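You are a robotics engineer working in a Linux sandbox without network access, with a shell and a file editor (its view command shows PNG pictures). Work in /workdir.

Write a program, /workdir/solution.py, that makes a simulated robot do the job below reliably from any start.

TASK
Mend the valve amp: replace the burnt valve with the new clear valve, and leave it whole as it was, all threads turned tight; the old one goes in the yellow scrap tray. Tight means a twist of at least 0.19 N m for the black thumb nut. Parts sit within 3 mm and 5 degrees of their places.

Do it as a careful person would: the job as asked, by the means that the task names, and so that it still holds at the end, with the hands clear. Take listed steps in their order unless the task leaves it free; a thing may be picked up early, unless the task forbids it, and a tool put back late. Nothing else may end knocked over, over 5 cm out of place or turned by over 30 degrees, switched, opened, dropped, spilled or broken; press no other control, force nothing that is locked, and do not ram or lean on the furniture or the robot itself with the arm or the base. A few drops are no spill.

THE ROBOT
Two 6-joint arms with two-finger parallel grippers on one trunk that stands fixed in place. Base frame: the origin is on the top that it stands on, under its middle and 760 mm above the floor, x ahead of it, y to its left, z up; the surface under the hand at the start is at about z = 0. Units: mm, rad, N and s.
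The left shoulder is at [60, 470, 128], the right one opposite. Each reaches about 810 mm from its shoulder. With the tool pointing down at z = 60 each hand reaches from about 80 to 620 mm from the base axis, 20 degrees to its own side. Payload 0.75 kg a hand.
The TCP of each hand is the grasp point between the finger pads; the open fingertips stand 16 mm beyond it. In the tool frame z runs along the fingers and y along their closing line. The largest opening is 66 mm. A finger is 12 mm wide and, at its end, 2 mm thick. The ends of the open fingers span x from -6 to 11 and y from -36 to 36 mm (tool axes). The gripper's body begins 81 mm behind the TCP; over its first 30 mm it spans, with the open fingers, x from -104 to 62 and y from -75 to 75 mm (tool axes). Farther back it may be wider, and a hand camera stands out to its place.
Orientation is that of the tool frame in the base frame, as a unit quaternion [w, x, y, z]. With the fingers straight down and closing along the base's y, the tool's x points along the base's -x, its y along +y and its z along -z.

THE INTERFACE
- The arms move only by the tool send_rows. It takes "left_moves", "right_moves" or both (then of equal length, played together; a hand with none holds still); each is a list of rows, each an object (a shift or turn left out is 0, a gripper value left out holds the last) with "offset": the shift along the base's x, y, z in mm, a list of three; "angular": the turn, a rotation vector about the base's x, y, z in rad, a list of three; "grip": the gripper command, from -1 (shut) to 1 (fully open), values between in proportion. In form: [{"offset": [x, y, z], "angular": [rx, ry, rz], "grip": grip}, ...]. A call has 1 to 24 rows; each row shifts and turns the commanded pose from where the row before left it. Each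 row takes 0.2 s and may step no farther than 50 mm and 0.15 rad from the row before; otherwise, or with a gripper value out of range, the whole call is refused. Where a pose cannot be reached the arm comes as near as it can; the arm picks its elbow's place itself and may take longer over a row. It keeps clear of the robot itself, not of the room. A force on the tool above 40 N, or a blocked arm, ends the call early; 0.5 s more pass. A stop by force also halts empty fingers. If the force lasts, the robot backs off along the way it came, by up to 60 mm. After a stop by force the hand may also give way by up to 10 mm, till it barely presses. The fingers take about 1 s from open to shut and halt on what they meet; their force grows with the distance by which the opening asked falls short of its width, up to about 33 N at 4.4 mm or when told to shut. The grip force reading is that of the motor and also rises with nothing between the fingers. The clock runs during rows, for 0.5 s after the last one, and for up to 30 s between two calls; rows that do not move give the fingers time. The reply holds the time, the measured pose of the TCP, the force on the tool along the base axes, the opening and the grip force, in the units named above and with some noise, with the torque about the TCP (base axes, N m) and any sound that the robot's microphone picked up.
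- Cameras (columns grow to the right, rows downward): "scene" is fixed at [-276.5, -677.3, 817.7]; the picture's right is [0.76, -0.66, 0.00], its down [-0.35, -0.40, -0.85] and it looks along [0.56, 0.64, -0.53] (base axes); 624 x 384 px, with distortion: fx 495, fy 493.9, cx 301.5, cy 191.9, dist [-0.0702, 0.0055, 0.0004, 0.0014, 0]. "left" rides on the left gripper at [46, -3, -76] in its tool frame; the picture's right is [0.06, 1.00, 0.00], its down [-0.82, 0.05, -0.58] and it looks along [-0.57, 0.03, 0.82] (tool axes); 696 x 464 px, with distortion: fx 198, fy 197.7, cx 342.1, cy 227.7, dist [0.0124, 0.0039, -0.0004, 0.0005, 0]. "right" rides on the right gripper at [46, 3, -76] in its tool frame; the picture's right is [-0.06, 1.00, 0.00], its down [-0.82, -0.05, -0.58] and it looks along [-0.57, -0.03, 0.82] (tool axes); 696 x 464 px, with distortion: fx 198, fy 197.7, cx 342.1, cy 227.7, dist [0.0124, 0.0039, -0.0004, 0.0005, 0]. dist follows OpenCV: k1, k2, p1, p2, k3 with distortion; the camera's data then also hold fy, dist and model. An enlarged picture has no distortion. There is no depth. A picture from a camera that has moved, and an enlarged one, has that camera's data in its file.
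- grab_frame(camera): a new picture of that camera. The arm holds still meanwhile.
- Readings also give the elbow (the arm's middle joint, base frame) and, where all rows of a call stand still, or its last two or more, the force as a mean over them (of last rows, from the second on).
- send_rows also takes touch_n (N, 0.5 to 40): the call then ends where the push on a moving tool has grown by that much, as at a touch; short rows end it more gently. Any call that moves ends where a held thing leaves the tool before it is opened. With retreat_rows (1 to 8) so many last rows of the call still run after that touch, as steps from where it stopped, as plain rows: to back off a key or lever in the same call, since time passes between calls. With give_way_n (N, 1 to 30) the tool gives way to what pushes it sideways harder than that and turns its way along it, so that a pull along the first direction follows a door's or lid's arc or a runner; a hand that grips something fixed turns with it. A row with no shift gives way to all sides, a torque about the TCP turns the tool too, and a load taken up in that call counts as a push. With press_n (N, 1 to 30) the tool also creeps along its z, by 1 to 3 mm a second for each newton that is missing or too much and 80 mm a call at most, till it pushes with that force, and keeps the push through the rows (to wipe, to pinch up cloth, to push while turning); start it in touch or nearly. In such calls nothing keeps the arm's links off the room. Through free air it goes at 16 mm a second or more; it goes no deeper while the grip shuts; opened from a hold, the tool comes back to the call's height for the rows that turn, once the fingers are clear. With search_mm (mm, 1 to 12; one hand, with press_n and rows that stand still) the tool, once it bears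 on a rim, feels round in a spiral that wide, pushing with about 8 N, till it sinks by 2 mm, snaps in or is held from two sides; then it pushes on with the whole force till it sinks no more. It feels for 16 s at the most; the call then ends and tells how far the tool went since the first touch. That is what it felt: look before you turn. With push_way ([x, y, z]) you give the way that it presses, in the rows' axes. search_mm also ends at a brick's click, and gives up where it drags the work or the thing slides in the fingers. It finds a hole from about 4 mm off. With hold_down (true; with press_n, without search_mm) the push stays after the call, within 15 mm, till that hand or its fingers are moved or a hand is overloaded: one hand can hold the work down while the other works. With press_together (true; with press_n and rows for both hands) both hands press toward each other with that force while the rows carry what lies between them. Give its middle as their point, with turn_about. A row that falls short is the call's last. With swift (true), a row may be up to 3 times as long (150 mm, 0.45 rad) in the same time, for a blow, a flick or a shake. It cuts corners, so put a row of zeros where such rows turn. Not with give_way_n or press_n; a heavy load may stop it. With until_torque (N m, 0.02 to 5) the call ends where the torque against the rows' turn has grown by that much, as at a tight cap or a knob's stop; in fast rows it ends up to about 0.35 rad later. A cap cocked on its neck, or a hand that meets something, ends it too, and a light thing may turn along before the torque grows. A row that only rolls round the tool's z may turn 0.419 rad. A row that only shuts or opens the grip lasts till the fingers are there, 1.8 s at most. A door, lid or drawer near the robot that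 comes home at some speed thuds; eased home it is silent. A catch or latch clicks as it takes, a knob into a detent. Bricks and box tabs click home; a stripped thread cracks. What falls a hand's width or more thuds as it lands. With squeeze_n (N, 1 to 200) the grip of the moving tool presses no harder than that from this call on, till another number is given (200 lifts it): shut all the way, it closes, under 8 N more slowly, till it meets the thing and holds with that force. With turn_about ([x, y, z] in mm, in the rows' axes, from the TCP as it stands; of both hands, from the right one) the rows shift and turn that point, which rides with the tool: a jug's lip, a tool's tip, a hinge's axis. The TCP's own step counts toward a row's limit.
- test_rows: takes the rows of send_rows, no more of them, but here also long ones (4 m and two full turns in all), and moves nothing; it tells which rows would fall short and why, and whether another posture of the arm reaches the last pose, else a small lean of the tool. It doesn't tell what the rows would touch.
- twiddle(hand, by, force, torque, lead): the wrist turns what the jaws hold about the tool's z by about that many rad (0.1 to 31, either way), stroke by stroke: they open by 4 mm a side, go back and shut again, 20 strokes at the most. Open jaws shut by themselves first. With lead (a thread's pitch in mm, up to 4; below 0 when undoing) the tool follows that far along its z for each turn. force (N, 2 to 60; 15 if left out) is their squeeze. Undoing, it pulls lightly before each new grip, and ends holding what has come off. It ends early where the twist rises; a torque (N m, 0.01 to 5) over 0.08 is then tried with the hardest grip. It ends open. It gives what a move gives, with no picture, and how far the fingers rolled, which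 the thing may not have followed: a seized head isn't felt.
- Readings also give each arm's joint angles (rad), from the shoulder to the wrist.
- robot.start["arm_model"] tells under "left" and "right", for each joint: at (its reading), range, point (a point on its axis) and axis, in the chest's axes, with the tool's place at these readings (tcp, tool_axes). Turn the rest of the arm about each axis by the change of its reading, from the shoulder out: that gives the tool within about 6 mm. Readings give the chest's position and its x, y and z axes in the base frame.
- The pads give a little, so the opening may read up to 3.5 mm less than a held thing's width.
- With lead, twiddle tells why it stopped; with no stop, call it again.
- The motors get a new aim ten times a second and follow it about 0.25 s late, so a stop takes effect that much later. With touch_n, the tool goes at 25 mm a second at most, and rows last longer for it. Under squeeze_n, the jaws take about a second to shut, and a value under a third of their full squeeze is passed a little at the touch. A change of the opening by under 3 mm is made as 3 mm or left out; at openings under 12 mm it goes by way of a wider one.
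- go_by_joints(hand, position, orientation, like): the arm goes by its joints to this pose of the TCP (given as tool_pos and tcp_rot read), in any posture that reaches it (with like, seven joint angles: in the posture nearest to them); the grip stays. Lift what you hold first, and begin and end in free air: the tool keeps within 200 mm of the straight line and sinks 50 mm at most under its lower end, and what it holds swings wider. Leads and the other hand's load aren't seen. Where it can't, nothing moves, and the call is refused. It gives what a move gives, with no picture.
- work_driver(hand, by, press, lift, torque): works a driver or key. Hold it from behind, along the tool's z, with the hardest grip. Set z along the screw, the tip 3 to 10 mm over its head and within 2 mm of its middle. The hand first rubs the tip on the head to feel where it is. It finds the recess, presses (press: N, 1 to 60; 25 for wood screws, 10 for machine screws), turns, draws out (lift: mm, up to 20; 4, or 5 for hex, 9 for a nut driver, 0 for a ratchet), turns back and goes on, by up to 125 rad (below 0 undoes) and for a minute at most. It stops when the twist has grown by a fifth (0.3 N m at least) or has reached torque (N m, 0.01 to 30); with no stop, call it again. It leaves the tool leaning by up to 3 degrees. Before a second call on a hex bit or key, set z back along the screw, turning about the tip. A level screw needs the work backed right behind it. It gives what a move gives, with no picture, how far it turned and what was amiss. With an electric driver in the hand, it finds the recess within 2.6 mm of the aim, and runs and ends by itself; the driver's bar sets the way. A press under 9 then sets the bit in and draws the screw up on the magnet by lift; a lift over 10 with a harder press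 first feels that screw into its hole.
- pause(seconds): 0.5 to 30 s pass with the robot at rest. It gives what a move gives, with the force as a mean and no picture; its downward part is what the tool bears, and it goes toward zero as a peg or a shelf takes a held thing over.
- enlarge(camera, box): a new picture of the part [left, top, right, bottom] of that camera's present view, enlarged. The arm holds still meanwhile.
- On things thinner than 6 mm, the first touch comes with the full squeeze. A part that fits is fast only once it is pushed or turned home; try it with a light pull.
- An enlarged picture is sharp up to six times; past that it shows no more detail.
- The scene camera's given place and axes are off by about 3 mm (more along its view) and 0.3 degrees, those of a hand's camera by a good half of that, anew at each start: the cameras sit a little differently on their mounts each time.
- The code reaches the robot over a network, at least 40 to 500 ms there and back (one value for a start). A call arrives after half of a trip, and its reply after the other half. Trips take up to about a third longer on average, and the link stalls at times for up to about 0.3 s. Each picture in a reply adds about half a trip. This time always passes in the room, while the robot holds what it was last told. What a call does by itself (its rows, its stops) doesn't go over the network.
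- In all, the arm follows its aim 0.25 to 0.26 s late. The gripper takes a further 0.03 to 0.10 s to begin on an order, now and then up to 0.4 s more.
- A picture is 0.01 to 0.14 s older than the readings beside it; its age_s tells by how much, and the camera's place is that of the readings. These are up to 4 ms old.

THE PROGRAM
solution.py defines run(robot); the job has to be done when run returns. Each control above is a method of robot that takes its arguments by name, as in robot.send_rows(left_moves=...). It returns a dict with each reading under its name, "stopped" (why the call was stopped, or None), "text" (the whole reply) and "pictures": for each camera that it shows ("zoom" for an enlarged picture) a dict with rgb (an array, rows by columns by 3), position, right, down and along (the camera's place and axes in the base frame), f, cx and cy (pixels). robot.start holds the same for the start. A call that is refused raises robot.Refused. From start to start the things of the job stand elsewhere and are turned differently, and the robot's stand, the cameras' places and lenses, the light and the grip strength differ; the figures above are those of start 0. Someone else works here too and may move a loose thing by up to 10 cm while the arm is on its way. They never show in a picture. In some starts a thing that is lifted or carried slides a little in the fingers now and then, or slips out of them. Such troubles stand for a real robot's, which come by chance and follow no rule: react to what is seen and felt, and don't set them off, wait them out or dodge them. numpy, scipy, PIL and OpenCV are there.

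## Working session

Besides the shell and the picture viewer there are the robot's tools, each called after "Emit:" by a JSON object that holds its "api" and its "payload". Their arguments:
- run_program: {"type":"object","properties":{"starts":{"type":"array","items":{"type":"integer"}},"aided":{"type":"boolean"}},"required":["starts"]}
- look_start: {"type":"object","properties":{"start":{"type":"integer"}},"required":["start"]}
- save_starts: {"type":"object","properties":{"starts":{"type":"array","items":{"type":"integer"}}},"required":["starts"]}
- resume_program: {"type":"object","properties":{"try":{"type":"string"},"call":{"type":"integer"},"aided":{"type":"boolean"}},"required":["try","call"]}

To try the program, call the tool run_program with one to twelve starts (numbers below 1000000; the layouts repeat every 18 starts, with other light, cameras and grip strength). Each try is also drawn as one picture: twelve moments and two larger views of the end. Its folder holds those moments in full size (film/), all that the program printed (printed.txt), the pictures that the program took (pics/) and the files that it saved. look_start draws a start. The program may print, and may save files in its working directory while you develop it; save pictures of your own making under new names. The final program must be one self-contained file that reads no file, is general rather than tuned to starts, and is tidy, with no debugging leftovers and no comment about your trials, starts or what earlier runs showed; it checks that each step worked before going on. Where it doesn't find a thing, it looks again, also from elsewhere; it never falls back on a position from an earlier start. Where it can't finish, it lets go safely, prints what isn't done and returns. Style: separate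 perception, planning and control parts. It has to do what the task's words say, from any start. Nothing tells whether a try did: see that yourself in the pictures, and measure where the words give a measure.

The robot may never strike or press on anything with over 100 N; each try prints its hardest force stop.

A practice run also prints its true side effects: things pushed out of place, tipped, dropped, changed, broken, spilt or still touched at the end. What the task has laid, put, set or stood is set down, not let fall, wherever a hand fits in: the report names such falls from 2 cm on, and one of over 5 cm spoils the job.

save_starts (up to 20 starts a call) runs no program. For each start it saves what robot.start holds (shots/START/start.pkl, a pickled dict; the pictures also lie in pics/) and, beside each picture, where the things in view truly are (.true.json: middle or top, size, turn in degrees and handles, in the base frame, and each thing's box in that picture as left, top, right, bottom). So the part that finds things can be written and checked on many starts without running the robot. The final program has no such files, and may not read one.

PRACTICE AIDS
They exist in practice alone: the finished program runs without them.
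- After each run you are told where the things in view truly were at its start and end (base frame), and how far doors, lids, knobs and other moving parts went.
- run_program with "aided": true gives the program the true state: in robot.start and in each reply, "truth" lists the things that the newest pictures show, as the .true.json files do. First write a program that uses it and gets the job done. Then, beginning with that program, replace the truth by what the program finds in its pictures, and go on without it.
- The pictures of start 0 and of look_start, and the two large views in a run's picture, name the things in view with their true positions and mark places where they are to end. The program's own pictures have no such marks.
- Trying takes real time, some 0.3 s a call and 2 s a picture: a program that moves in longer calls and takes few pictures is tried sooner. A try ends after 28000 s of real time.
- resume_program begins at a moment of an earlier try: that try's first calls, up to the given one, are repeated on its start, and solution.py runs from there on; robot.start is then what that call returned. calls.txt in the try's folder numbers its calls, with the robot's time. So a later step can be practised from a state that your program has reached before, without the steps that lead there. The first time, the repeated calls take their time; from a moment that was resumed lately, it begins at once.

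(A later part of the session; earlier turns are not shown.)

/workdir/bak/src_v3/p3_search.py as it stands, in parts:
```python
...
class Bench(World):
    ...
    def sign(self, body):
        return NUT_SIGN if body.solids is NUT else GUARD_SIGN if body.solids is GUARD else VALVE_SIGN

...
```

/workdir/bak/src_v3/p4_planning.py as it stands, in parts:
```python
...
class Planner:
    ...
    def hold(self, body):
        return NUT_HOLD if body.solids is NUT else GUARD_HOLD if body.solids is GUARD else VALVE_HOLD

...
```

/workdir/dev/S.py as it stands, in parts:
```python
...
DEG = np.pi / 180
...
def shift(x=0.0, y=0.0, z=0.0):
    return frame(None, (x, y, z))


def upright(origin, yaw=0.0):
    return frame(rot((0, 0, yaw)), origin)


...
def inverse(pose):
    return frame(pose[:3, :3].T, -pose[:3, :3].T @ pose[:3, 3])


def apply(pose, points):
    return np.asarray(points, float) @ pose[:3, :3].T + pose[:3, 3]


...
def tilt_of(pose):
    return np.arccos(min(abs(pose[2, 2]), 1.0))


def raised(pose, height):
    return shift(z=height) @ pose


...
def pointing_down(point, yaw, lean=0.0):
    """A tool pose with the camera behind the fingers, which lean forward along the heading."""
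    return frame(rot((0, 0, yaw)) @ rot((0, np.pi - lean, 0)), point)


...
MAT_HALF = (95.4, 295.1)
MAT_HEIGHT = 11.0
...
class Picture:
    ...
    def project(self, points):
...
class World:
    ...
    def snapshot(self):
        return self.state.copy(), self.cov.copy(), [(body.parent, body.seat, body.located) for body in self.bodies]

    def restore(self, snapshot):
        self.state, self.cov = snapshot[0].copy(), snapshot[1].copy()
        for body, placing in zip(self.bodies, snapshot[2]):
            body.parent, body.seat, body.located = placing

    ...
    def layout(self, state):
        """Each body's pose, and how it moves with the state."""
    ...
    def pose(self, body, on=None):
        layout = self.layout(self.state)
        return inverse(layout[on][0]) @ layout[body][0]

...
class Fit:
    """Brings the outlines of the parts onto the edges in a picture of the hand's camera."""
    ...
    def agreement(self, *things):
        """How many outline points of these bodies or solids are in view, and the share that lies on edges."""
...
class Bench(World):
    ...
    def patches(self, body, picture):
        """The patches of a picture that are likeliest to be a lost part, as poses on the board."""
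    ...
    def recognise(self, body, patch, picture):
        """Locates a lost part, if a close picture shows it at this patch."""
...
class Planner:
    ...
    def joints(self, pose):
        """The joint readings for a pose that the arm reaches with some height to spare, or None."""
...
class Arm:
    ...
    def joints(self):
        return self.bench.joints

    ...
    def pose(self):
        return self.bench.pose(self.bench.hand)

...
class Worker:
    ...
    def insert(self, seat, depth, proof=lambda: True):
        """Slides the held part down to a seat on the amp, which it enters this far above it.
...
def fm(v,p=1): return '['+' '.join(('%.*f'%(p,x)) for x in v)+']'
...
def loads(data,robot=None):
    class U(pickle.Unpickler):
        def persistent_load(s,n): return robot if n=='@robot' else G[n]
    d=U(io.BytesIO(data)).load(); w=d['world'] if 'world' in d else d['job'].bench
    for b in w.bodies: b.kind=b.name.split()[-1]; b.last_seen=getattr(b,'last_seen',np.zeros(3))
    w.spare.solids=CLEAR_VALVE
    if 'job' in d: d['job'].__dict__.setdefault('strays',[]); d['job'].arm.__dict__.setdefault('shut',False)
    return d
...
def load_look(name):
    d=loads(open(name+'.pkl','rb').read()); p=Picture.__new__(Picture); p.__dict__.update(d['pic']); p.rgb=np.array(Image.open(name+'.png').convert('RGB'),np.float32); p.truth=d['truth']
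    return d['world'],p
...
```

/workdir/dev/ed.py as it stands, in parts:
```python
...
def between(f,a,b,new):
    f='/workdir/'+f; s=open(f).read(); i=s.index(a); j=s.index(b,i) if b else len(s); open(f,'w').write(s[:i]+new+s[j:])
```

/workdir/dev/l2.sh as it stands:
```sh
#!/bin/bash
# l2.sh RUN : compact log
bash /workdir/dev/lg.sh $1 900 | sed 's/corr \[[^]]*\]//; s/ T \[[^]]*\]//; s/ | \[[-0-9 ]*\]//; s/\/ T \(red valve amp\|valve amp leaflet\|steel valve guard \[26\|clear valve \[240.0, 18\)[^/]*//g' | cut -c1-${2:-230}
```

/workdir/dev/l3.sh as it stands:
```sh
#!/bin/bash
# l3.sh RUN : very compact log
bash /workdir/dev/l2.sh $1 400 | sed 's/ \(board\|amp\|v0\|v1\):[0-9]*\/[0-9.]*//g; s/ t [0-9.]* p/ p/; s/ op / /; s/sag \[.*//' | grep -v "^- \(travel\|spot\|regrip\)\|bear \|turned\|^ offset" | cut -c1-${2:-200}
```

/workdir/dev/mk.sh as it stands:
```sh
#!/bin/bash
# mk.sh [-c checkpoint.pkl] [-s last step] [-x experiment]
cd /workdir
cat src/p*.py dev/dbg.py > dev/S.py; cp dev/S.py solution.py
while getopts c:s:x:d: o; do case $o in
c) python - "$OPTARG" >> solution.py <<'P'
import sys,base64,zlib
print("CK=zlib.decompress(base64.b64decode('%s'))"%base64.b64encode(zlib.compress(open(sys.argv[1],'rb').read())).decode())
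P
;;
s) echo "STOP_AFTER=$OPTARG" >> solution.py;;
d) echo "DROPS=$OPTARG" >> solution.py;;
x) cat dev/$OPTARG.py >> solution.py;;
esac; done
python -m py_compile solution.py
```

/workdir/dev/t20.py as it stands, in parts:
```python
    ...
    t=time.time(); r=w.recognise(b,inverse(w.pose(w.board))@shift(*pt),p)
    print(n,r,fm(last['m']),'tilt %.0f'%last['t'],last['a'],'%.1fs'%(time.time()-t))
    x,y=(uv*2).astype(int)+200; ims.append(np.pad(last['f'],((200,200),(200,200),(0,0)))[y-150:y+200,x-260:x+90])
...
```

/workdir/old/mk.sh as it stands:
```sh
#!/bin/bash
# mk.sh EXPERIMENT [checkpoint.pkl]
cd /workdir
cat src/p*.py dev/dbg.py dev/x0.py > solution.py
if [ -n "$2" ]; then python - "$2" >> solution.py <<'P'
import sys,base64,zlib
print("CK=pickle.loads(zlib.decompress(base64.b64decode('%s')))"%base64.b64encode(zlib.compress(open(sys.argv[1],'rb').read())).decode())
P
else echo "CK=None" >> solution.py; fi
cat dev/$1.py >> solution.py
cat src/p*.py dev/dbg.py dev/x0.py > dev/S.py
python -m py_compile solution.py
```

```bash
cd /workdir && python - <<'E'
import sys; sys.path.insert(0,'dev'); from ed import *
between('src/p4_planning.py','            rows = sorted(rows, key','        else:\n            rest =','''            seats = [upright((0, y, hold.depth), np.pi / 2) for y in sorted(rows, key=lambda y: abs(y - amp[1]))]
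            seats.append(upright((0, np.sign(shoulder[1]) * (MAT_HALF[1] + 45), hold.depth - MAT_HEIGHT), np.pi / 2))
''')
E
bash dev/mk.sh && python dev/t29.py | cut -c1-230
```

```text
(0, 0, 0) (0, 0, 0) nut0 r5 y-60 [-45 270] nut1 r5 y-45 [-5 270] guard r12 y-90 [0 190] v0 r12 y-60 lay 20/-97 new r12 y-60 guard r12 y-90 s12 nut0 r12 y-60 s11 nut1 r12 y-45 s11 1s
(30, -4, -2) (0, 0, 0) nut0 r5 y-60 [-45 270] nut1 r5 y-45 [-5 270] guard r12 y-90 [0 185] v0 r12 y-60 lay 20/-97 new r12 y-60 guard r12 y-90 s12 nut0 r12 y-60 s11 nut1 r12 y-45 s11 0s
(-50, 0, 10) (0, 0, 0) nut0 r5 y-75 [-45 270] nut1 r5 y-75 [-5 270] guard r12 y-90 [0 200] v0 r12 y-75 lay 20/-97 new r12 y-75 guard r12 y-90 s12 nut0 r12 y-75 s11 nut1 r12 y-75 s11 1s
(0, 100, 0) (0, 0, 0) nut0 r5 y-60 [25 -150] nut1 r5 y-30 [-60 -120] guard r12 y-90 [0 340] v0 r12 y-60 lay 20/-97 new r12 y-60 guard r12 y-90 s12 nut0 r12 y-60 s11 nut1 r12 y-30 s11 3s
(0, 60, 15) (0, 0, 0) nut0 r5 y-75 [-45 270] nut1 r5 y-60 [-5 270] guard r12 y-90 [0 340] v0 r12 y-75 lay 20/-97 new r12 y-75 guard r12 y-90 s12 nut0 r12 y-75 s11 nut1 r12 y-60 s11 3s
(30, 40, -15) (0, 0, 0) nut0 r5 y-45 [-45 270] nut1 r5 y-15 [-5 270] guard r12 y-90 [0 340] v0 r12 y-45 lay 20/-97 new r12 y-60 guard r12 y-90 s12 nut0 r12 y-45 s11 nut1 r12 y-15 s11 3s
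(0, -35, 0) (0, 0, 0) nut0 r5 y-60 [-45 270] nut1 r5 y-45 [-5 270] guard r12 y-90 [0 155] v0 r12 y-60 lay 20/-52 new r11 y-75 guard r12 y-90 s12 nut0 r12 y-60 s11 nut1 r12 y-45 s11 1s
(-100, 0, 0) (0, 0, 0) nut0 r5 y-75 [-45 270] nut1 r5 y-60 [-5 270] guard r12 y-90 [0 190] v0 r12 y-75 lay 20/-97 new r12 y-75 guard r12 y-90 s12 nut0 r12 y-75 s11 nut1 r12 y-60 s11 1s
(-70, 70, 0) (0, 0, 0) nut0 r5 y-75 [-45 270] nut1 r5 y-45 [-5 270] guard r12 y-90 [0 340] v0 r12 y-60 lay 20/-97 new r12 y-75 guard r12 y-90 s12 nut0 r12 y-75 s11 nut1 r12 y-45 s11 3s
(-70, -30, 0) (0, 0, 0) nut0 r5 y-75 [-45 270] nut1 r5 y-60 [-5 270] guard r12 y-90 [0 160] v0 r12 y-75 lay 20/-97 new r12 y-75 guard r12 y-90 s12 nut0 r12 y-75 s11 nut1 r12 y-60 s11 1s
(0, 0, 0) (-100, 0, 0) nut0 r5 y-75 [50 255] nut1 r5 y-60 [-60 -270] guard r12 y-90 [0 180] v0 r12 y-75 lay 20/-91 new r12 y-75 guard r5 y-90 s12 nut0 r12 y-75 s11 nut1 r12 y-90 LEAN s10 1s
(0, 0, 0) (0, -60, 0) nut0 r5 y-60 [-60 270] nut1 r5 y-60 [-20 270] guard r12 y-90 [0 190] v0 r12 y-60 lay 40/-114 FAIL ('no grip', 'new valve', [-inf]) 1s
(0, 0, 0) (0, 100, 0) nut0 r5 y-60 [-45 270] nut1 r5 y-30 [-5 270] guard r12 y-90 [0 190] v0 r12 y-60 lay 20/-92 new r12 y-60 guard r12 y-90 s12 nut0 r12 y-60 s11 nut1 r12 y-30 s11 0s
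(0, 0, 0) (-50, 50, 10) nut0 r5 y-75 [-60 -270] nut1 r5 y-60 [55 225] guard r12 y-90 FAIL there is no free place for the guard 0s
(0, 0, 0) (20, -40, -5) nut0 r5 y-60 [-60 270] nut1 r5 y-45 [-20 270] guard r12 y-90 [0 190] v0 r12 y-60 lay 30/-98 new r12 y-60 guard r12 y-90 s12 nut0 r12 y-60 s11 nut1 r12 y-45 s11 1s
```

View /workdir/start0/pics/000_scene.png

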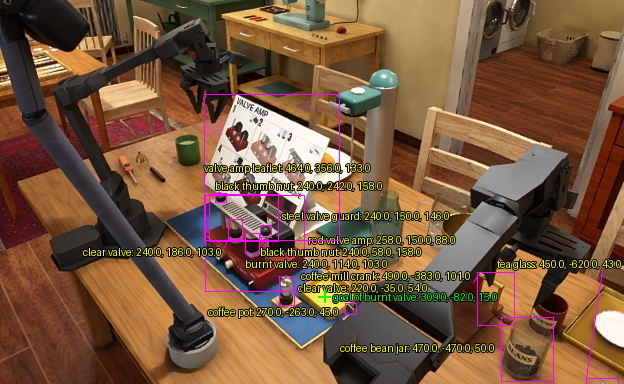

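```bash
cd /workdir && cat > dev/t30.py <<'E'
import sys,glob; sys.path.insert(0,'dev'); from S import *
for d in sorted(glob.glob('runs/03[5-9]_*')+glob.glob('runs/04[0-5]_*')):
    for f in sorted(glob.glob(d+'/ck*.pkl')):
        try: c=loads(open(f,'rb').read())
        except Exception as e: break
        if c['step']!=7: continue
        job=c['job']; w=job.bench; P=job.planner
        if not w.spare.located or w.held: continue
        out=[]
        p=w.pose(w.spare)@pointing_down((0,0,52),-60*DEG)
        for dy in (0,-20,-40,-60,-80):
            j=P.joints(raised(shift(y=dy)@p,50)); out.append('%.2f'%j[4] if j is not None else 'x')
        print(f,fm(p[:3,3],0),out,fm(np.degrees(w.state[:6])))
        break
E
python dev/t30.py
```

```text
runs/035_start17/ck206.pkl [222 -34 78] ['1.56', '1.64', 'x', 'x', 'x'] [-0.7 -0.2 -0.2 1.3 0.4 -0.4]
runs/036_start101/ck215.pkl [228 -32 77] ['1.56', '1.64', '1.78', 'x', 'x'] [-1.0 -0.2 -0.0 0.1 0.2 -2.9]
runs/036_start102/ck216.pkl [226 -36 76] ['1.59', '1.67', 'x', 'x', 'x'] [-1.1 -0.1 -0.2 2.9 -1.1 0.3]
runs/036_start103/ck215.pkl [231 -30 77] ['1.57', '1.65', '1.78', 'x', 'x'] [-0.4 -0.2 0.3 -1.8 -1.1 1.5]
runs/036_start104/ck220.pkl [204 -41 78] ['1.60', '1.68', 'x', 'x', 'x'] [2.2 0.3 -0.2 0.3 -1.3 4.4]
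runs/036_start105/ck202.pkl [203 -39 79] ['1.52', '1.61', '1.75', 'x', 'x'] [1.1 -0.0 0.1 -0.0 2.3 -4.9]
runs/036_start106/ck205.pkl [223 -37 78] ['1.59', '1.68', 'x', 'x', 'x'] [-0.4 -0.2 -0.3 2.3 -1.3 -2.7]
runs/036_start107/ck219.pkl [223 -34 78] ['1.56', '1.64', 'x', 'x', 'x'] [-0.8 -0.1 -0.1 1.3 0.3 -0.4]
runs/036_start108/ck212.pkl [231 -29 78] ['1.56', '1.64', '1.77', 'x', 'x'] [-0.1 0.2 -0.1 -3.2 -0.2 0.1]
runs/037_start17/ck259.pkl [225 -34 77] ['1.56', '1.65', 'x', 'x', 'x'] [-1.0 -0.1 -0.1 1.3 0.3 -0.4]
runs/038_start105/ck202.pkl [203 -39 79] ['1.52', '1.61', '1.75', 'x', 'x'] [1.1 -0.0 0.1 -0.0 2.3 -4.9]
runs/039_start102/ck214.pkl [223 -37 77] ['1.59', '1.67', 'x', 'x', 'x'] [-0.8 -0.2 -0.2 2.9 -1.0 0.2]
runs/039_start109/ck213.pkl [216 -40 77] ['1.56', '1.65', 'x', 'x', 'x'] [-0.4 -0.0 -0.6 3.7 0.4 1.6]
runs/039_start110/ck217.pkl [238 -31 76] ['1.60', '1.68', 'x', 'x', 'x'] [-0.8 -0.1 0.0 -1.0 -2.2 -0.9]
runs/039_start111/ck221.pkl [215 -38 79] ['1.58', '1.67', 'x', 'x', 'x'] [-0.1 -0.3 0.0 2.6 -0.0 2.7]
runs/039_start112/ck291.pkl [210 -37 78] ['1.54', '1.62', '1.76', 'x', 'x'] [1.1 0.1 -0.5 -0.6 1.6 1.6]
runs/039_start113/ck250.pkl [215 -34 79] ['1.53', '1.61', '1.75', 'x', 'x'] [1.2 0.5 -0.2 -3.1 1.1 2.7]
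runs/039_start114/ck219.pkl [234 -33 78] ['1.62', '1.71', 'x', 'x', 'x'] [-0.8 0.0 -0.2 0.6 -1.8 -5.9]
runs/039_start115/ck199.pkl [230 -31 78] ['1.59', '1.67', '1.81', 'x', 'x'] [-0.1 -0.1 0.3 -1.8 -1.4 0.8]
runs/040_start115/ck199.pkl [230 -31 78] ['1.59', '1.67', '1.81', 'x', 'x'] [-0.1 -0.1 0.3 -1.8 -1.4 0.8]
runs/041_start115/ck199.pkl [230 -31 78] ['1.59', '1.67', '1.81', 'x', 'x'] [-0.1 -0.1 0.3 -1.8 -1.4 0.8]
runs/042_start115/ck199.pkl [230 -31 78] ['1.59', '1.67', '1.81', 'x', 'x'] [-0.1 -0.1 0.3 -1.8 -1.4 0.8]
runs/044_start203/ck216.pkl [225 -31 78] ['1.53', '1.61', '1.74', 'x', 'x'] [0.1 0.4 -0.2 -3.1 1.1 2.6]
runs/045_start101/ck225.pkl [223 -33 77] ['1.55', '1.64', '1.77', 'x', 'x'] [-0.4 -0.2 -0.0 0.1 0.2 -2.9]
```

```bash
cd /workdir && bash dev/mk.sh -c runs/045_start101/ck436.pkl && ls runs/045_start101/ck*
```

```text
runs/045_start101/ck000.pkl
runs/045_start101/ck005.pkl
runs/045_start101/ck077.pkl
runs/045_start101/ck146.pkl
runs/045_start101/ck167.pkl
runs/045_start101/ck191.pkl
runs/045_start101/ck195.pkl
runs/045_start101/ck215.pkl
runs/045_start101/ck225.pkl
runs/045_start101/ck266.pkl
runs/045_start101/ck290.pkl
runs/045_start101/ck312.pkl
runs/045_start101/ck416.pkl
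runs/045_start101/ck436.pkl
runs/045_start101/ck538.pkl
runs/045_start101/ck640.pkl
runs/045_start101/ck742.pkl
```

Emit:
{"api": "resume_program", "payload": {"try": "045_start101", "call": 436, "aided": true}}

```text
start 101: the program ran to its end; ended at 699 s after 87 calls; force stops 0; side effects: none; picture: runs/048_start101/film.png
truly, at the start (base frame, mm): red valve amp middle [258.0, 150.0, 88.0], turned -90.0 degrees; steel valve guard middle [240.0, 150.0, 146.0], turned -90.0 degrees; clear valve middle [240.0, 186.0, 103.0], turned -90.0 degrees; clear valve middle [220.0, -35.0, 54.0], turned -90.0 degrees; black thumb nut middle [240.0, 242.0, 158.0], turned -90.0 degrees; black thumb nut middle [240.0, 58.0, 158.0], turned -90.0 degrees; burnt valve middle [240.0, 114.0, 103.0], turned -90.0 degrees; amp scrap top [309.0, -82.0, 15.0], turned -90.0 degrees; music box lid middle [268.0, -630.0, 80.0], turned to -0.0 degrees (shut 0.0, open 100.0); coffee mill crank middle [490.0, -383.0, 101.0], turned to 0.0 degrees (shut 0.0, open 360.0); coffee bean jar middle [470.0, -470.0, 50.0], turned -90.0 degrees; valve amp leaflet middle [464.0, 356.0, 133.0], turned -90.0 degrees; coffee pot middle [270.0, -263.0, 45.0], turned 90.0 degrees; music box crank middle [280.0, -657.0, 40.0], turned to 0.0 degrees (shut 0.0, open 360.0); music box middle [270.0, -630.0, 38.0], turned -90.0 degrees; tea glass middle [450.0, -620.0, 43.0], turned 90.0 degrees
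truly, at the end (base frame, mm): red valve amp middle [258.0, 150.0, 88.0], turned -90.0 degrees; steel valve guard middle [240.0, 150.0, 146.0], turned -90.0 degrees; clear valve middle [240.0, 186.0, 103.0], turned -90.0 degrees; clear valve middle [240.0, 114.0, 103.0], turned -89.0 degrees; black thumb nut middle [237.0, 296.0, 23.0], turned 7.0 degrees; black thumb nut middle [240.0, 58.0, 158.0], turned -117.0 degrees; burnt valve middle [308.0, -77.0, 31.0], turned -173.0 degrees; amp scrap top [309.0, -82.0, 15.0], turned -90.0 degrees; repair work board middle [265.0, 150.0, 13.0], turned -90.0 degrees; music box lid middle [268.0, -630.0, 80.0], turned to -0.0 degrees (shut 0.0, open 100.0); coffee mill crank middle [490.0, -383.0, 101.0], turned to 0.0 degrees (shut 0.0, open 360.0); valve amp leaflet middle [464.0, 356.0, 133.0], turned -90.0 degrees; yellow scrap tray middle [309.0, -82.0, 22.0], turned -90.0 degrees; coffee bean jar middle [470.0, -470.0, 50.0], turned -90.0 degrees; coffee pot middle [270.0, -263.0, 45.0], turned 90.0 degrees; music box crank middle [280.0, -657.0, 40.0], turned to 0.0 degrees (shut 0.0, open 360.0)
truly, parts that move: music box lid turns from 0 (shut) to 100 (open) degrees: -0 at the start, -0 to -0 on the way, -0 at the end; coffee mill crank turns from 0 (shut) to 360 (open) degrees: 0 at the start, 0 to 0 on the way, 0 at the end; music box crank turns from 0 (shut) to 360 (open) degrees: 0 at the start, 0 to 0 on the way, 0 at the end; soda stand head slides from 0 (shut) to 150 (open) mm: 0 at the start, 0 to 0 on the way, 0 at the end; soda siphon stand gas button slides from 0 (shut) to 6 (open) mm: -0 at the start, -0 to -0 on the way, -0 at the end
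Trouble: the hand can't get at the thumb nut.
Trouble: the hand can't get at the thumb nut.
Trouble: the thumb nut is not where it should be.
Trouble: the thumb nut is not where it should be.
Trouble: the thumb nut is not where it should be.
Not done: screw the second thumb nut tight; take the hand away.
```

```bash
cd /workdir && bash dev/l3.sh 048_start101 170 | head -70; ls runs/048_start101/*.png | tr '\n' ' '
```

```text
== STEP 10 screw the second thumb nut tight call 436
#437 look guard:208/0.83 nut0:32/0.56 | hand [-17.4 2.2 317.3 0.5 0.1 -0.4] 
 not shown nut1 77/0.00
 patches nut1 ['[215 237 69]', '[242 178 160]', '[213 157 69]', '[328 -105 19]']
 not shown nut1 107/0.47
 not shown nut1 152/0.66
 not shown nut1 54/0.39
 not shown nut1 31/0.32
#443 7r [10.5 144.1 -39.7] 0.01 p [257.4 291.7 289.4] J6 0.784 F [1.9 -2.1 1.8] 66.0 0.1
#444 look guard:222/0.99 nut0:33/0.67 | hand [-7.6 142.3 279.5 -0.5 -0.5 0.0] 
 not shown nut1 95/0.00
 patches nut1 ['[200 288 19]', '[303 378 19]', '[275 373 19]', '[218 231 69]']
 not shown nut1 53/0.08
 not shown nut1 49/0.02
 not shown nut1 102/0.00
 not shown nut1 62/0.39
#450 4r [-37.1 -4.2 -0.8] -0.00 p [221.6 289.1 289.7] J6 0.885 F [2.3 -2.5 2.4] 66.0 0.1
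#451 look guard:193/0.96 nut0:33/0.58 | hand [-43.3 139.8 280.0 -0.0 0.3 -0.1] 
 not shown nut1 93/0.00
 patches nut1 ['[220 214 69]', '[185 368 19]', '[240 303 19]', '[258 373 19]']
 not shown nut1 119/0.61
 not shown nut1 50/0.38
 confirm True [237.0 304.6 23.6 75.3 -65.3 75.2] mid [237.0 304.6 23.6] / T black thumb nut [237.0, 296.0, 23.0] 7.0 90 / T black thumb nut [240.0, 58.0, 158.0] -117.0 0
- topple
- reach
!! TROUBLE Trouble the hand can't get at the thumb nut
- retreat
#456 go_by_joints p [221.6 289.4 288.3] J6 0.885 F [0.4 -0.1 1.1] 66.0 0.0 
- survey
#457 1r [0.0 0.0 0.0] 0.00 g66 p [221.6 289.4 288.2] J6 0.885 F [0.7 0.3 1.6] 66.0 0.1
#458 7r [25.7 -138.7 44.4] 0.00 p [248.0 151.9 326.9] J6 1.087 F [-1.8 4.7 -4.4] 66.0 0.3
 discover True [270.4 153.9 10.9 0.1 -0.0 0.9] [-0.2 0.3 -0.1 0.0 0.0 -0.0] [-1.0 -0.1 -0.1 0.1 0.1 -2.8]
== STEP 10 screw the second thumb nut tight call 459
#460 look guard:208/0.91 nut0:33/0.64 | hand [-16.7 2.4 317.4 0.2 0.2 0.2] 
 not shown nut1 9/0.33
 patches nut1 ['[210 252 69]', '[244 178 160]', '[215 224 69]', '[328 -105 19]']
 not shown nut1 47/0.36
 confirm True [237.3 171.1 164.8 -66.5 -66.7 -70.8] mid [237.3 171.1 164.8] / T black thumb nut [237.0, 296.0, 23.0] 7.0 90 / T black thumb nut [240.0, 58.0, 158.0] -117.
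- topple
- reach
#464 6r [-12.8 23.3 -110.6] -0.01 p [236.6 174.4 215.1] J6 1.087 F [3.2 -3.6 1.9] 66.0 0.0
#465 1r [0.0 0.0 0.0] 0.00 g40 p [236.0 175.3 214.8] J6 1.091 F [1.8 -2.5 1.2] 39.3 0.1
#466 look guard:176/0.91 nut0:22/0.82 nut1:23/0.70 | hand [-28.5 25.5 205.3 3.7 0.1 -0.3] 
#467 look guard:493/0.98 nut1:73/0.68 new:12/0.17 | hand [-28.6 25.4 205.1 3.7 0.1 -0.3] 
#468 3r [0.2 1.0 -17.6] 0.01 p [235.7 175.0 198.2] J6 1.101 F [2.1 -3.4 1.3] 39.3 0.0
#469 3r [1.6 -0.6 -22.5] -0.01 p [235.7 174.4 182.2] J6 1.101 F [0.5 -1.0 1.6] 39.3 0.1
#470 look guard:173/0.88 nut0:8/0.88 nut1:31/0.48 new:10/0.50 | hand [-29.2 24.5 172.6 2.9 -0.0 0.1] 
#471 2r [-0.6 -1.2 2.2] -0.01 p [236.2 174.6 181.8] J6 1.101 F [-0.4 0.7 0.2] 39.3 0.2
#472 2r [-0.7 0.3 -0.6] -0.00 p [234.7 175.9 179.6] J6 1.100 F [-0.9 1.9 -1.2] 39.3 0.0
#473 2r [1.4 -0.9 5.7] 0.00 p [237.0 174.2 180.0] J6 1.100 F [0.8 -0.3 0.5] 39.3 0.0
#474 2r [-1.6 0.7 -3.0] 0.01 p [234.9 175.6 179.9] J6 1.100 F [-1.0 1.8 -1.4] 39.3 0.1
#475 2r [1.4 -1.0 -0.2] -0.01 p [235.1 175.7 179.9] J6 1.100 F [-2.5 2.9 -1.4] 39.3 0.0
 settled [0.5 -0.7 0.8 -0.8 -0.3 -0.0] beside 0.99 
#476 9r [-0.3 29.8 1.2] -0.00 p [234.6 200.5 181.0] J6 1.065 F [2.0 -4.7 0.2] 39.3 0.0
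#477 2r [-0.7 -4.3 27.8] -0.00 p [234.9 199.8 204.1] J6 1.058 F [-0.7 -0.7 -2.0] 39.3 0.0
- reach
#478 look guard:184/0.92 nut0:12/1.00 | hand [-30.0 50.1 194.9 3.4 0.2 -0.3] 
 not shown nut1 153/0.31
 patches nut1 ['[217 187 69]', '[220 119 69]', '[234 299 19]', '[189 291 19]']
 not shown nut1 60/0.08
 not shown nut1 50/0.08
 confirm True [238.3 303.2 23.1 74.8 -66.3 74.0] mid [238.3 303.2 23.1] / T black thumb nut [237.0, 296.0, 23.0] 7.0 90 / T black thumb nut [240.0, 58.0, 158.0] -117.0 0
!! TROUBLE Trouble the hand can't get at the thumb nut
- retreat
#483 go_by_joints p [234.7 200.5 202.2] J6 1.058 F [-0.1 -0.1 2.4] 39.3 0.0 
- survey
#484 1r [0.0 0.0 0.0] 0.00 g66 p [234.5 199.7 202.1] J6 1.058 F [0.3 -0.3 1.6] 66.0 0.1
#485 7r [9.9 -49.3 131.5] 0.01 p [246.5 151.4 328.7] J6 1.089 F [-2.7 5.0 -4.3] 66.0 0.0
 discover True [267.2 152.0 10.9 0.1 -0.0 0.4] [-0.0 0.0 -0.0 0.0 0.0 -0.1] [-0.5 -0.1 -0.1 0.1 0.1 -2.8]
runs/048_start101/L437.png runs/048_start101/L438c.png runs/048_start101/L438s.png runs/048_start101/L439c.png runs/048_start101/L440c.png runs/048_start101/L441c.png runs/048_start101/L442c.png runs/048_start101/L444.png runs/048_start101/L445c.png runs/048_start101/L445s.png runs/048_start101/L446c.png runs/048_start101/L447c.png runs/048_start101/L448c.png runs/048_start101/L449c.png runs/048_start101/L451.png runs/048_start101/L452c.png runs/048_start101/L452s.png runs/048_start101/L453c.png runs/048_start101/L454c.png runs/048_start101/L455c.png runs/048_start101/L459d.png runs/048_start101/L460.png runs/048_start101/L461c.png runs/048_start101/L461s.png runs/048_start101/L462c.png runs/048_start101/L463c.png runs/048_start101/L466.png runs/048_start101/L467.png runs/048_start101/L470.png runs/048_start101/L478.png runs/048_start101/L479c.png runs/048_start101/L479s.png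 runs/048_start101/L480c.png runs/048_start101/L481c.png runs/048_start101/L482c.png runs/048_start101/L486d.png runs/048_start101/L487.png runs/048_start101/L488c.png runs/048_start101/L488s.png runs/048_start101/L489c.png runs/048_start101/L490c.png runs/048_start101/L491c.png runs/048_start101/L494.png runs/048_start101/L495.png runs/048_start101/L496.png runs/048_start101/L497.png runs/048_start101/L501d.png runs/048_start101/L502.png runs/048_start101/L503c.png runs/048_start101/L506.png runs/048_start101/L507.png runs/048_start101/L508.png runs/048_start101/L509.png runs/048_start101/L513d.png runs/048_start101/L514.png runs/048_start101/L515c.png runs/048_start101/L518.png runs/048_start101/L519.png runs/048_start101/L520.png runs/048_start101/L521.png runs/048_start101/film.png 
```

```bash
cd /workdir && python dev/mont.py v/m.png 3 runs/048_start101/L463c.png runs/048_start101/L455c.png runs/048_start101/L440c.png runs/048_start101/L453c.png runs/048_start101/L491c.png runs/048_start101/L451.png; cat dev/t25.py; cat dev/t28.py; head -c 1500 dev/t27.py; cat dev/mont.py
```

```text
import sys,glob; sys.path.insert(0,'dev'); from S import *
# replay recognise on the real close-ups of a search
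shows=Fit.shows; last={}
def sh(f,b,*a): last['a']=f.agreement(b); last['f']=draw(f); last['m']=apply(f.world.layout(f.state)[b][0],(0,0,34*(b.kind=='valve'))); return shows(f,b,*a)
Fit.shows=sh; ims=[]
for f in sorted(glob.glob('runs/%s/L*s.pkl'%sys.argv[1]))[:int(sys.argv[2])]:
    w,p=load_look(f[:-4]); lost=[b for b in w.bodies if b.solids and not b.located]; b=lost[-1] if lost[-1] is w.spare else lost[0]
    n=int(f[-8:-5]); out=[]
    for k,patch in enumerate(w.patches(b,p)):
        try: _,z=load_look(f[:-8]+'%03dc'%(n+1+k))
        except OSError: continue
        snap=w.snapshot(); r=w.recognise(b,patch,z); w.restore(snap)
        out.append('%s%s %d/%.2f'%('OK '*r,fm(last['m'],0),*last['a']))
        if r: ims.append(last['f'][132:332,248:448])
    print(f[5:-4],short(b,w),' | '.join(out),flush=True)
ims+=[0*ims[0]]*(-len(ims)%6); Image.fromarray(np.vstack([np.hstack(ims[i:i+6]) for i in range(0,len(ims),6)])).save('/tmp/m.png')
import sys,glob; sys.path.insert(0,'dev'); from S import *
cks=sorted(glob.glob('runs/044_start203/ck*.pkl'))
job=loads(open(cks[int(sys.argv[1])],'rb').read())['job']; w=job.bench; P=job.planner; nut=w.nuts[0]
best=Planner.best; rooms=[]
def b(s,*a): r=best(s,*a); rooms.append(r[1]); return r
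Planner.best=b
for x in range(110,-131,-20):
    row=''
    for y in range(-230,171,20):
        z=CHASSIS_HEIGHT if abs(x)<70 and abs(y)<115 else 0 if abs(x)<100 else -11
        w.put(nut,w.amp,shift(x,y,z),spread(0,0)); rooms.clear()
        o=P.obstacles(nut)-apply(w.pose(nut),(0,0,7))
        if ((norm(o[:,:2],axis=1)<12)&(abs(o[:,2])<5.5)).any() or (20<x<66 and 20<abs(y)<90): row+='  #'; continue
        try: g=P.grip(nut); row+='%3s'%('%d'%(round(tilt_of(g)/DEG/17))+('!' if max(rooms)<-2 else '?' if max(rooms)<1 else ''))
        except Trouble: row+='  X'
    print('%4d'%x,row,flush=True)
import sys; sys.path.insert(0,'dev'); from S import *
ims=[]
for k,(d,H) in enumerate(pickle.load(open('runs/046_start115/hand.pkl','rb'))):
    p=Picture(d); im=np.ascontiguousarray((255*(p.rgb/255)**0.55).astype(np.uint8)); H=shift(-8,-5,-1)@H
    P=lambda q: tuple(int(v) for v in p.project(apply(inverse(p.pose)@H,q)))
    ax=np.eye(3)[1 if k%2 else 0]
    for u in range(-100,101,20):
        for z in range(-160,21,20): cv2.circle(im,P(u*ax+z*UP),2 if u and z%80 else 3,(0,255,0) if u and z%80 else (255,255,0),-1)
    cv2.putText(im,'+'+'xy'[k%2],P(105*ax),0,0.6,(255,0,0),2)
    ims.append(im)
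Image.fromarray(np.vstack([np.hstack(ims[:2]),np.hstack(ims[2:])])).save('/tmp/m.png')
import sys
from PIL import Image, ImageDraw
out=sys.argv[1]; cols=int(sys.argv[2]); fs=sys.argv[3:]
ims=[Image.open(f).convert('RGB') for f in fs]
w=max(i.width for i in ims); h=max(i.height for i in ims)
W=Image.new('RGB',(w*cols,h*((len(ims)+cols-1)//cols)))
for k,i in enumerate(ims):
    ImageDraw.Draw(i).text((3,3),fs[k].split('/')[-1],fill=(0,255,0))
    W.paste(i,((k%cols)*w,(k//cols)*h))
W.save(out)
```

View /workdir/v/m.png

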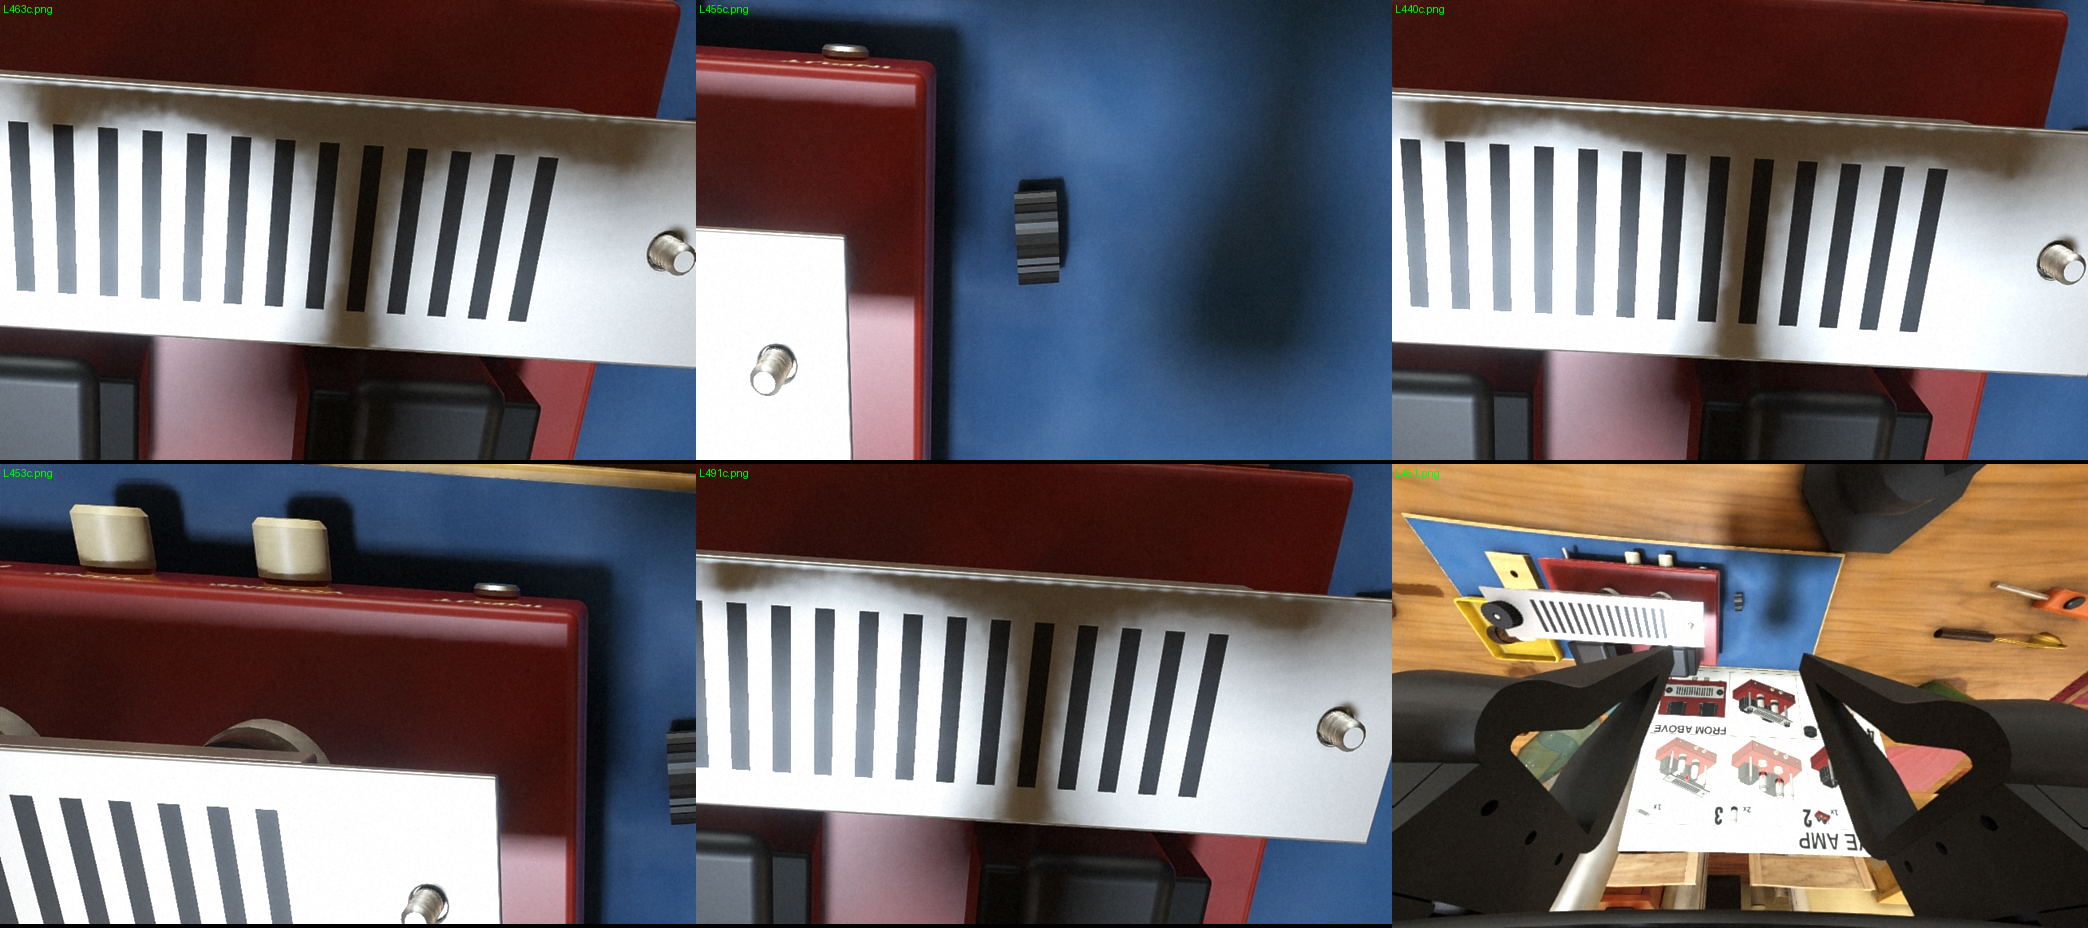

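```bash
cd /workdir && cat > dev/t31.py <<'E'
import sys,glob,re; sys.path.insert(0,'dev'); from S import *
from multiprocessing import Pool
cv2.setNumThreads(1)
# replay nut recognition on all real close-ups
shows=Fit.shows; last={}
def sh(f,b,*a): last['a']=f.agreement(b); last['f']=f; last['p']=f.world.layout(f.state)[b][0]; last['amp']=f.world.layout(f.state)[f.world.amp][0]; return shows(f,b,*a)
Fit.shows=sh
def one(f):
    n=int(f[-8:-5]); res=[]
    try: w,p=load_look(f[:-4])
    except Exception: return res
    lost=[b for b in w.nuts if not b.located]
    if not lost or not p.truth: return res
    b=lost[0]; T=[t for t in p.truth if 'thumb' in t['name']]; A=[t for t in p.truth if t['name']=='red valve amp']
    for k,patch in enumerate(w.patches(b,p)):
        try: _,z=load_look(f[:-8]+'%03dc'%(n+1+k))
        except OSError: continue
        px=z.project(apply(inverse(w.pose(w.camera)@z.lens),(w.pose(w.board)@patch)[:3,3]))
        if norm(px-z.size/2)>120: continue
        snap=w.snapshot(); r=w.recognise(b,patch,z); w.restore(snap)
        m=(inverse(last['amp'])@last['p'])[:3,3]+(265,150,11)
        d=min([norm(np.array(t['centre'])-m) for t in T+[t for t in z.truth if 'thumb' in t['name']]] or [999])
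        res.append((f[5:-8]+'%03dc'%(n+1+k),bool(r),d,last['a'],tilt_of(last['p'])/DEG,m,z.focal[0]/198))
    return res
fs=sorted(glob.glob('runs/0[34]*/L*s.pkl')); print(len(fs))
with Pool(4) as P: R=sum(P.map(one,fs,1),[])
pickle.dump(R,open('/tmp/r31.pkl','wb'))
print(len(R))
for r in sorted(R,key=lambda r:-r[3][1]):
    if r[2]<14 or r[3][1]>0.6 and r[3][0]>40: print(r[0],'OK'*r[1],'TRUE' if r[2]<14 else 'false','%d/%.2f'%r[3],'tilt %.0f'%r[4],fm(r[5],0),'z%.0f'%r[6])
E
nproc; time OMP_NUM_THREADS=1 OPENBLAS_NUM_THREADS=1 timeout 560 python dev/t31.py > /tmp/o31.txt; wc -l /tmp/o31.txt; awk 'NR<3 || NR%2' /tmp/o31.txt | head -70
```

```text
2
61 /tmp/o31.txt
251
368
045_start101/L659c  TRUE 27/1.00 tilt 89 [237 301 23] z3
045_start103/L403c  TRUE 26/0.96 tilt 89 [239 9 24] z3
045_start104/L097c OK TRUE 41/0.95 tilt 1 [316 13 12] z3
045_start103/L198c  TRUE 26/0.92 tilt 89 [238 10 24] z3
045_start101/L773c OK TRUE 57/0.89 tilt 90 [238 290 23] z3
045_start103/L301c OK TRUE 60/0.88 tilt 89 [237 -2 23] z3
045_start101/L780c OK TRUE 58/0.88 tilt 90 [239 289 22] z3
045_start101/L759c OK TRUE 61/0.85 tilt 90 [237 301 23] z3
045_start103/L329c OK TRUE 56/0.84 tilt 89 [232 -2 23] z3
048_start101/L491c OK false 131/0.82 tilt 84 [242 186 163] z6
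045_start103/L125c OK TRUE 58/0.81 tilt 88 [238 -3 23] z3
045_start101/L671c OK TRUE 57/0.81 tilt 89 [238 290 23] z3
045_start103/L293c OK TRUE 60/0.78 tilt 90 [237 -3 23] z3
045_start103/L395c OK TRUE 61/0.75 tilt 90 [237 -3 23] z3
045_start103/L191c OK TRUE 60/0.73 tilt 90 [237 -3 23] z3
045_start101/L579c OK false 64/0.70 tilt 87 [228 256 73] z3
045_start103/L111c  TRUE 37/0.68 tilt 89 [238 -3 24] z3
045_start101/L746c OK false 86/0.66 tilt 86 [236 181 165] z3
045_start101/L645c  false 86/0.65 tilt 84 [236 190 165] z3
045_start103/L113c  false 70/0.64 tilt 85 [213 140 74] z3
045_start101/L488c  TRUE 58/0.64 tilt 89 [238 290 23] z3
045_start101/L519c  false 68/0.63 tilt 85 [226 57 74] z3
045_start103/L345c  false 48/0.62 tilt 89 [182 -28 24] z3
045_start103/L241c  false 64/0.61 tilt 84 [213 142 74] z3
045_start101/L483c  TRUE 35/0.60 tilt 90 [236 302 23] z3
045_start101/L467c  TRUE 24/0.58 tilt 89 [233 301 23] z3
047_start103/L190c  TRUE 148/0.56 tilt 90 [232 -3 22] z6
045_start101/L678c  TRUE 56/0.48 tilt 90 [233 302 23] z3
045_start103/L103c  TRUE 28/0.43 tilt 90 [247 8 24] z3
045_start103/L409c  TRUE 64/0.38 tilt 89 [248 8 23] z3
real	2m25.387s
user	4m38.562s
sys	0m8.160s
```

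```bash
cd /workdir && for f in $(grep -l "left the fingers" runs/*/log.txt); do if ! grep -q "TEST" $f; then echo "## $f"; grep -v "lag \|settled" $f | grep -B7 "left the fingers" | cut -c1-130 | sed 's/ J6.* op/ op/' | grep -v "^   T"; fi; done | head -70
```

```text
## runs/036_start101/log.txt
#408 2r [9.3 -2.6 13.9] 0.00 t 576.2 p [279.2 419.5 36.3] op 22.5 19.2  
#409 2r [3.2 -0.8 24.6] -0.00 t 577.2 p [283.1 418.6 60.1] op 22.5 18.7  
#410 look board:21/1.00 nut1:42/1.00 | hand [17.7 268.3 49.9 -0.3 -1.7 -14.7] corr [0.1 0.2 0.2 -0.1 -0.0 -0.0] | held [19.1 268.3
- insert
- travel
#411 12r [-50.5 -177.0 136.5] -0.53 t 579.3 p [284.1 418.3 204.2] op 3.4 0.0 STOP
!! TROUBLE Trouble the thumb nut has left the fingers
## runs/039_start109/log.txt
#258 2r [3.5 -2.1 10.0] 0.00 t 349.1 p [267.0 347.0 32.4] op 47.6 26.1  
#259 2r [-0.6 1.5 20.5] 0.01 t 350.1 p [266.7 348.5 52.1] op 47.6 25.8  
#260 look board:23/0.96 amp:27/0.89 guard:438/0.97 nut0:56/0.98 nut1:9/0.89 | hand [-1.2 195.5 43.3 -0.4 -0.5 -0.1] corr [-0.1 -0.
- insert
- travel
#261 5r [-1.9 5.0 153.0] 0.03 t 352.3 p [268.0 349.7 182.2] op 14.4 0.1 STOP stoppe
!! TROUBLE Trouble the guard has left the fingers
--
#311 2r [2.1 -0.4 8.7] -0.00 t 407.6 p [230.2 424.3 34.0] op 23.8 0.4  
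#312 2r [0.3 0.3 21.5] 0.00 t 408.6 p [229.9 425.4 54.0] op 22.6 19.5  
#313 look board:53/1.00 nut0:52/0.94 nut1:34/0.94 | hand [-37.2 270.4 44.3 0.6 0.6 -15.3] corr [0.2 -0.2 -0.3 -0.0 -0.0 0.0] | hel
- insert
- travel
#314 18r [6.8 -364.9 144.0] -0.75 t 410.9 p [234.6 397.7 205.8] op 0.0 25.8 STOP st
!! TROUBLE Trouble the thumb nut has left the fingers
## runs/039_start112/log.txt
#69 look board:68/0.87 amp:98/0.74 guard:150/1.00 nut0:42/0.83 nut1:28/0.54 new:27/0.67 | hand [-25.8 -92.3 205.9 -0.7 -0.4 98.3] 
- park
- travel
#70 2r [-1.1 2.1 3.1] 0.00 t 119.9 p [236.4 55.5 216.9] op 22.4 19.4  
#71 8r [0.0 0.0 0.0] -2.99 t 122.3 p [236.6 55.9 216.3] op 22.4 18.7  
#72 18r [-0.5 363.2 -163.2] 0.91 t 127.1 p [235.1 418.9 63.2] op 0.0 19.1 STOP stopp
!! TROUBLE Trouble the thumb nut has left the fingers
```

```bash
cd /workdir && grep "false" /tmp/o31.txt; grep "TRUE.*z6" /tmp/o31.txt;  grep "TRUE.*tilt [0-9] " /tmp/o31.txt; grep -c "patches nut" runs/*/log.txt | grep -v ":0"
```

```text
048_start101/L491c OK false 131/0.82 tilt 84 [242 186 163] z6
045_start101/L579c OK false 64/0.70 tilt 87 [228 256 73] z3
045_start103/L351c OK false 71/0.69 tilt 86 [237 256 74] z3
048_start101/L463c OK false 76/0.67 tilt 86 [236 169 165] z6
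045_start101/L746c OK false 86/0.66 tilt 86 [236 181 165] z3
048_start101/L440c  false 152/0.66 tilt 87 [236 173 165] z6
045_start101/L645c  false 86/0.65 tilt 84 [236 190 165] z3
045_start103/L113c  false 70/0.64 tilt 85 [213 140 74] z3
045_start103/L445c  false 61/0.64 tilt 84 [213 97 74] z3
045_start101/L484c  false 68/0.63 tilt 84 [214 64 74] z3
045_start101/L519c  false 68/0.63 tilt 85 [226 57 74] z3
045_start103/L097c  false 70/0.63 tilt 85 [219 56 74] z3
045_start103/L345c  false 48/0.62 tilt 89 [182 -28 24] z3
045_start102/L111c  false 68/0.62 tilt 86 [214 152 74] z3
045_start103/L241c  false 64/0.61 tilt 84 [213 142 74] z3
048_start101/L453c  false 119/0.61 tilt 85 [214 205 73] z6
047_start103/L200c OK TRUE 104/0.92 tilt 90 [242 6 24] z6
048_start101/L482c OK TRUE 84/0.88 tilt 89 [237 301 23] z6
047_start103/L190c  TRUE 148/0.56 tilt 90 [232 -3 22] z6
045_start104/L097c OK TRUE 41/0.95 tilt 1 [316 13 12] z3
045_start102/L123c OK TRUE 55/0.93 tilt 0 [294 1 11] z3
045_start101/L315c OK TRUE 78/0.73 tilt 1 [238 207 152] z3
runs/036_start101/log.txt:2
runs/039_start112/log.txt:8
runs/039_start114/log.txt:4
runs/045_start101/log.txt:57
runs/045_start102/log.txt:6
runs/045_start103/log.txt:56
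runs/045_start104/log.txt:1
runs/047_start103/log.txt:7
runs/048_start101/log.txt:6
```

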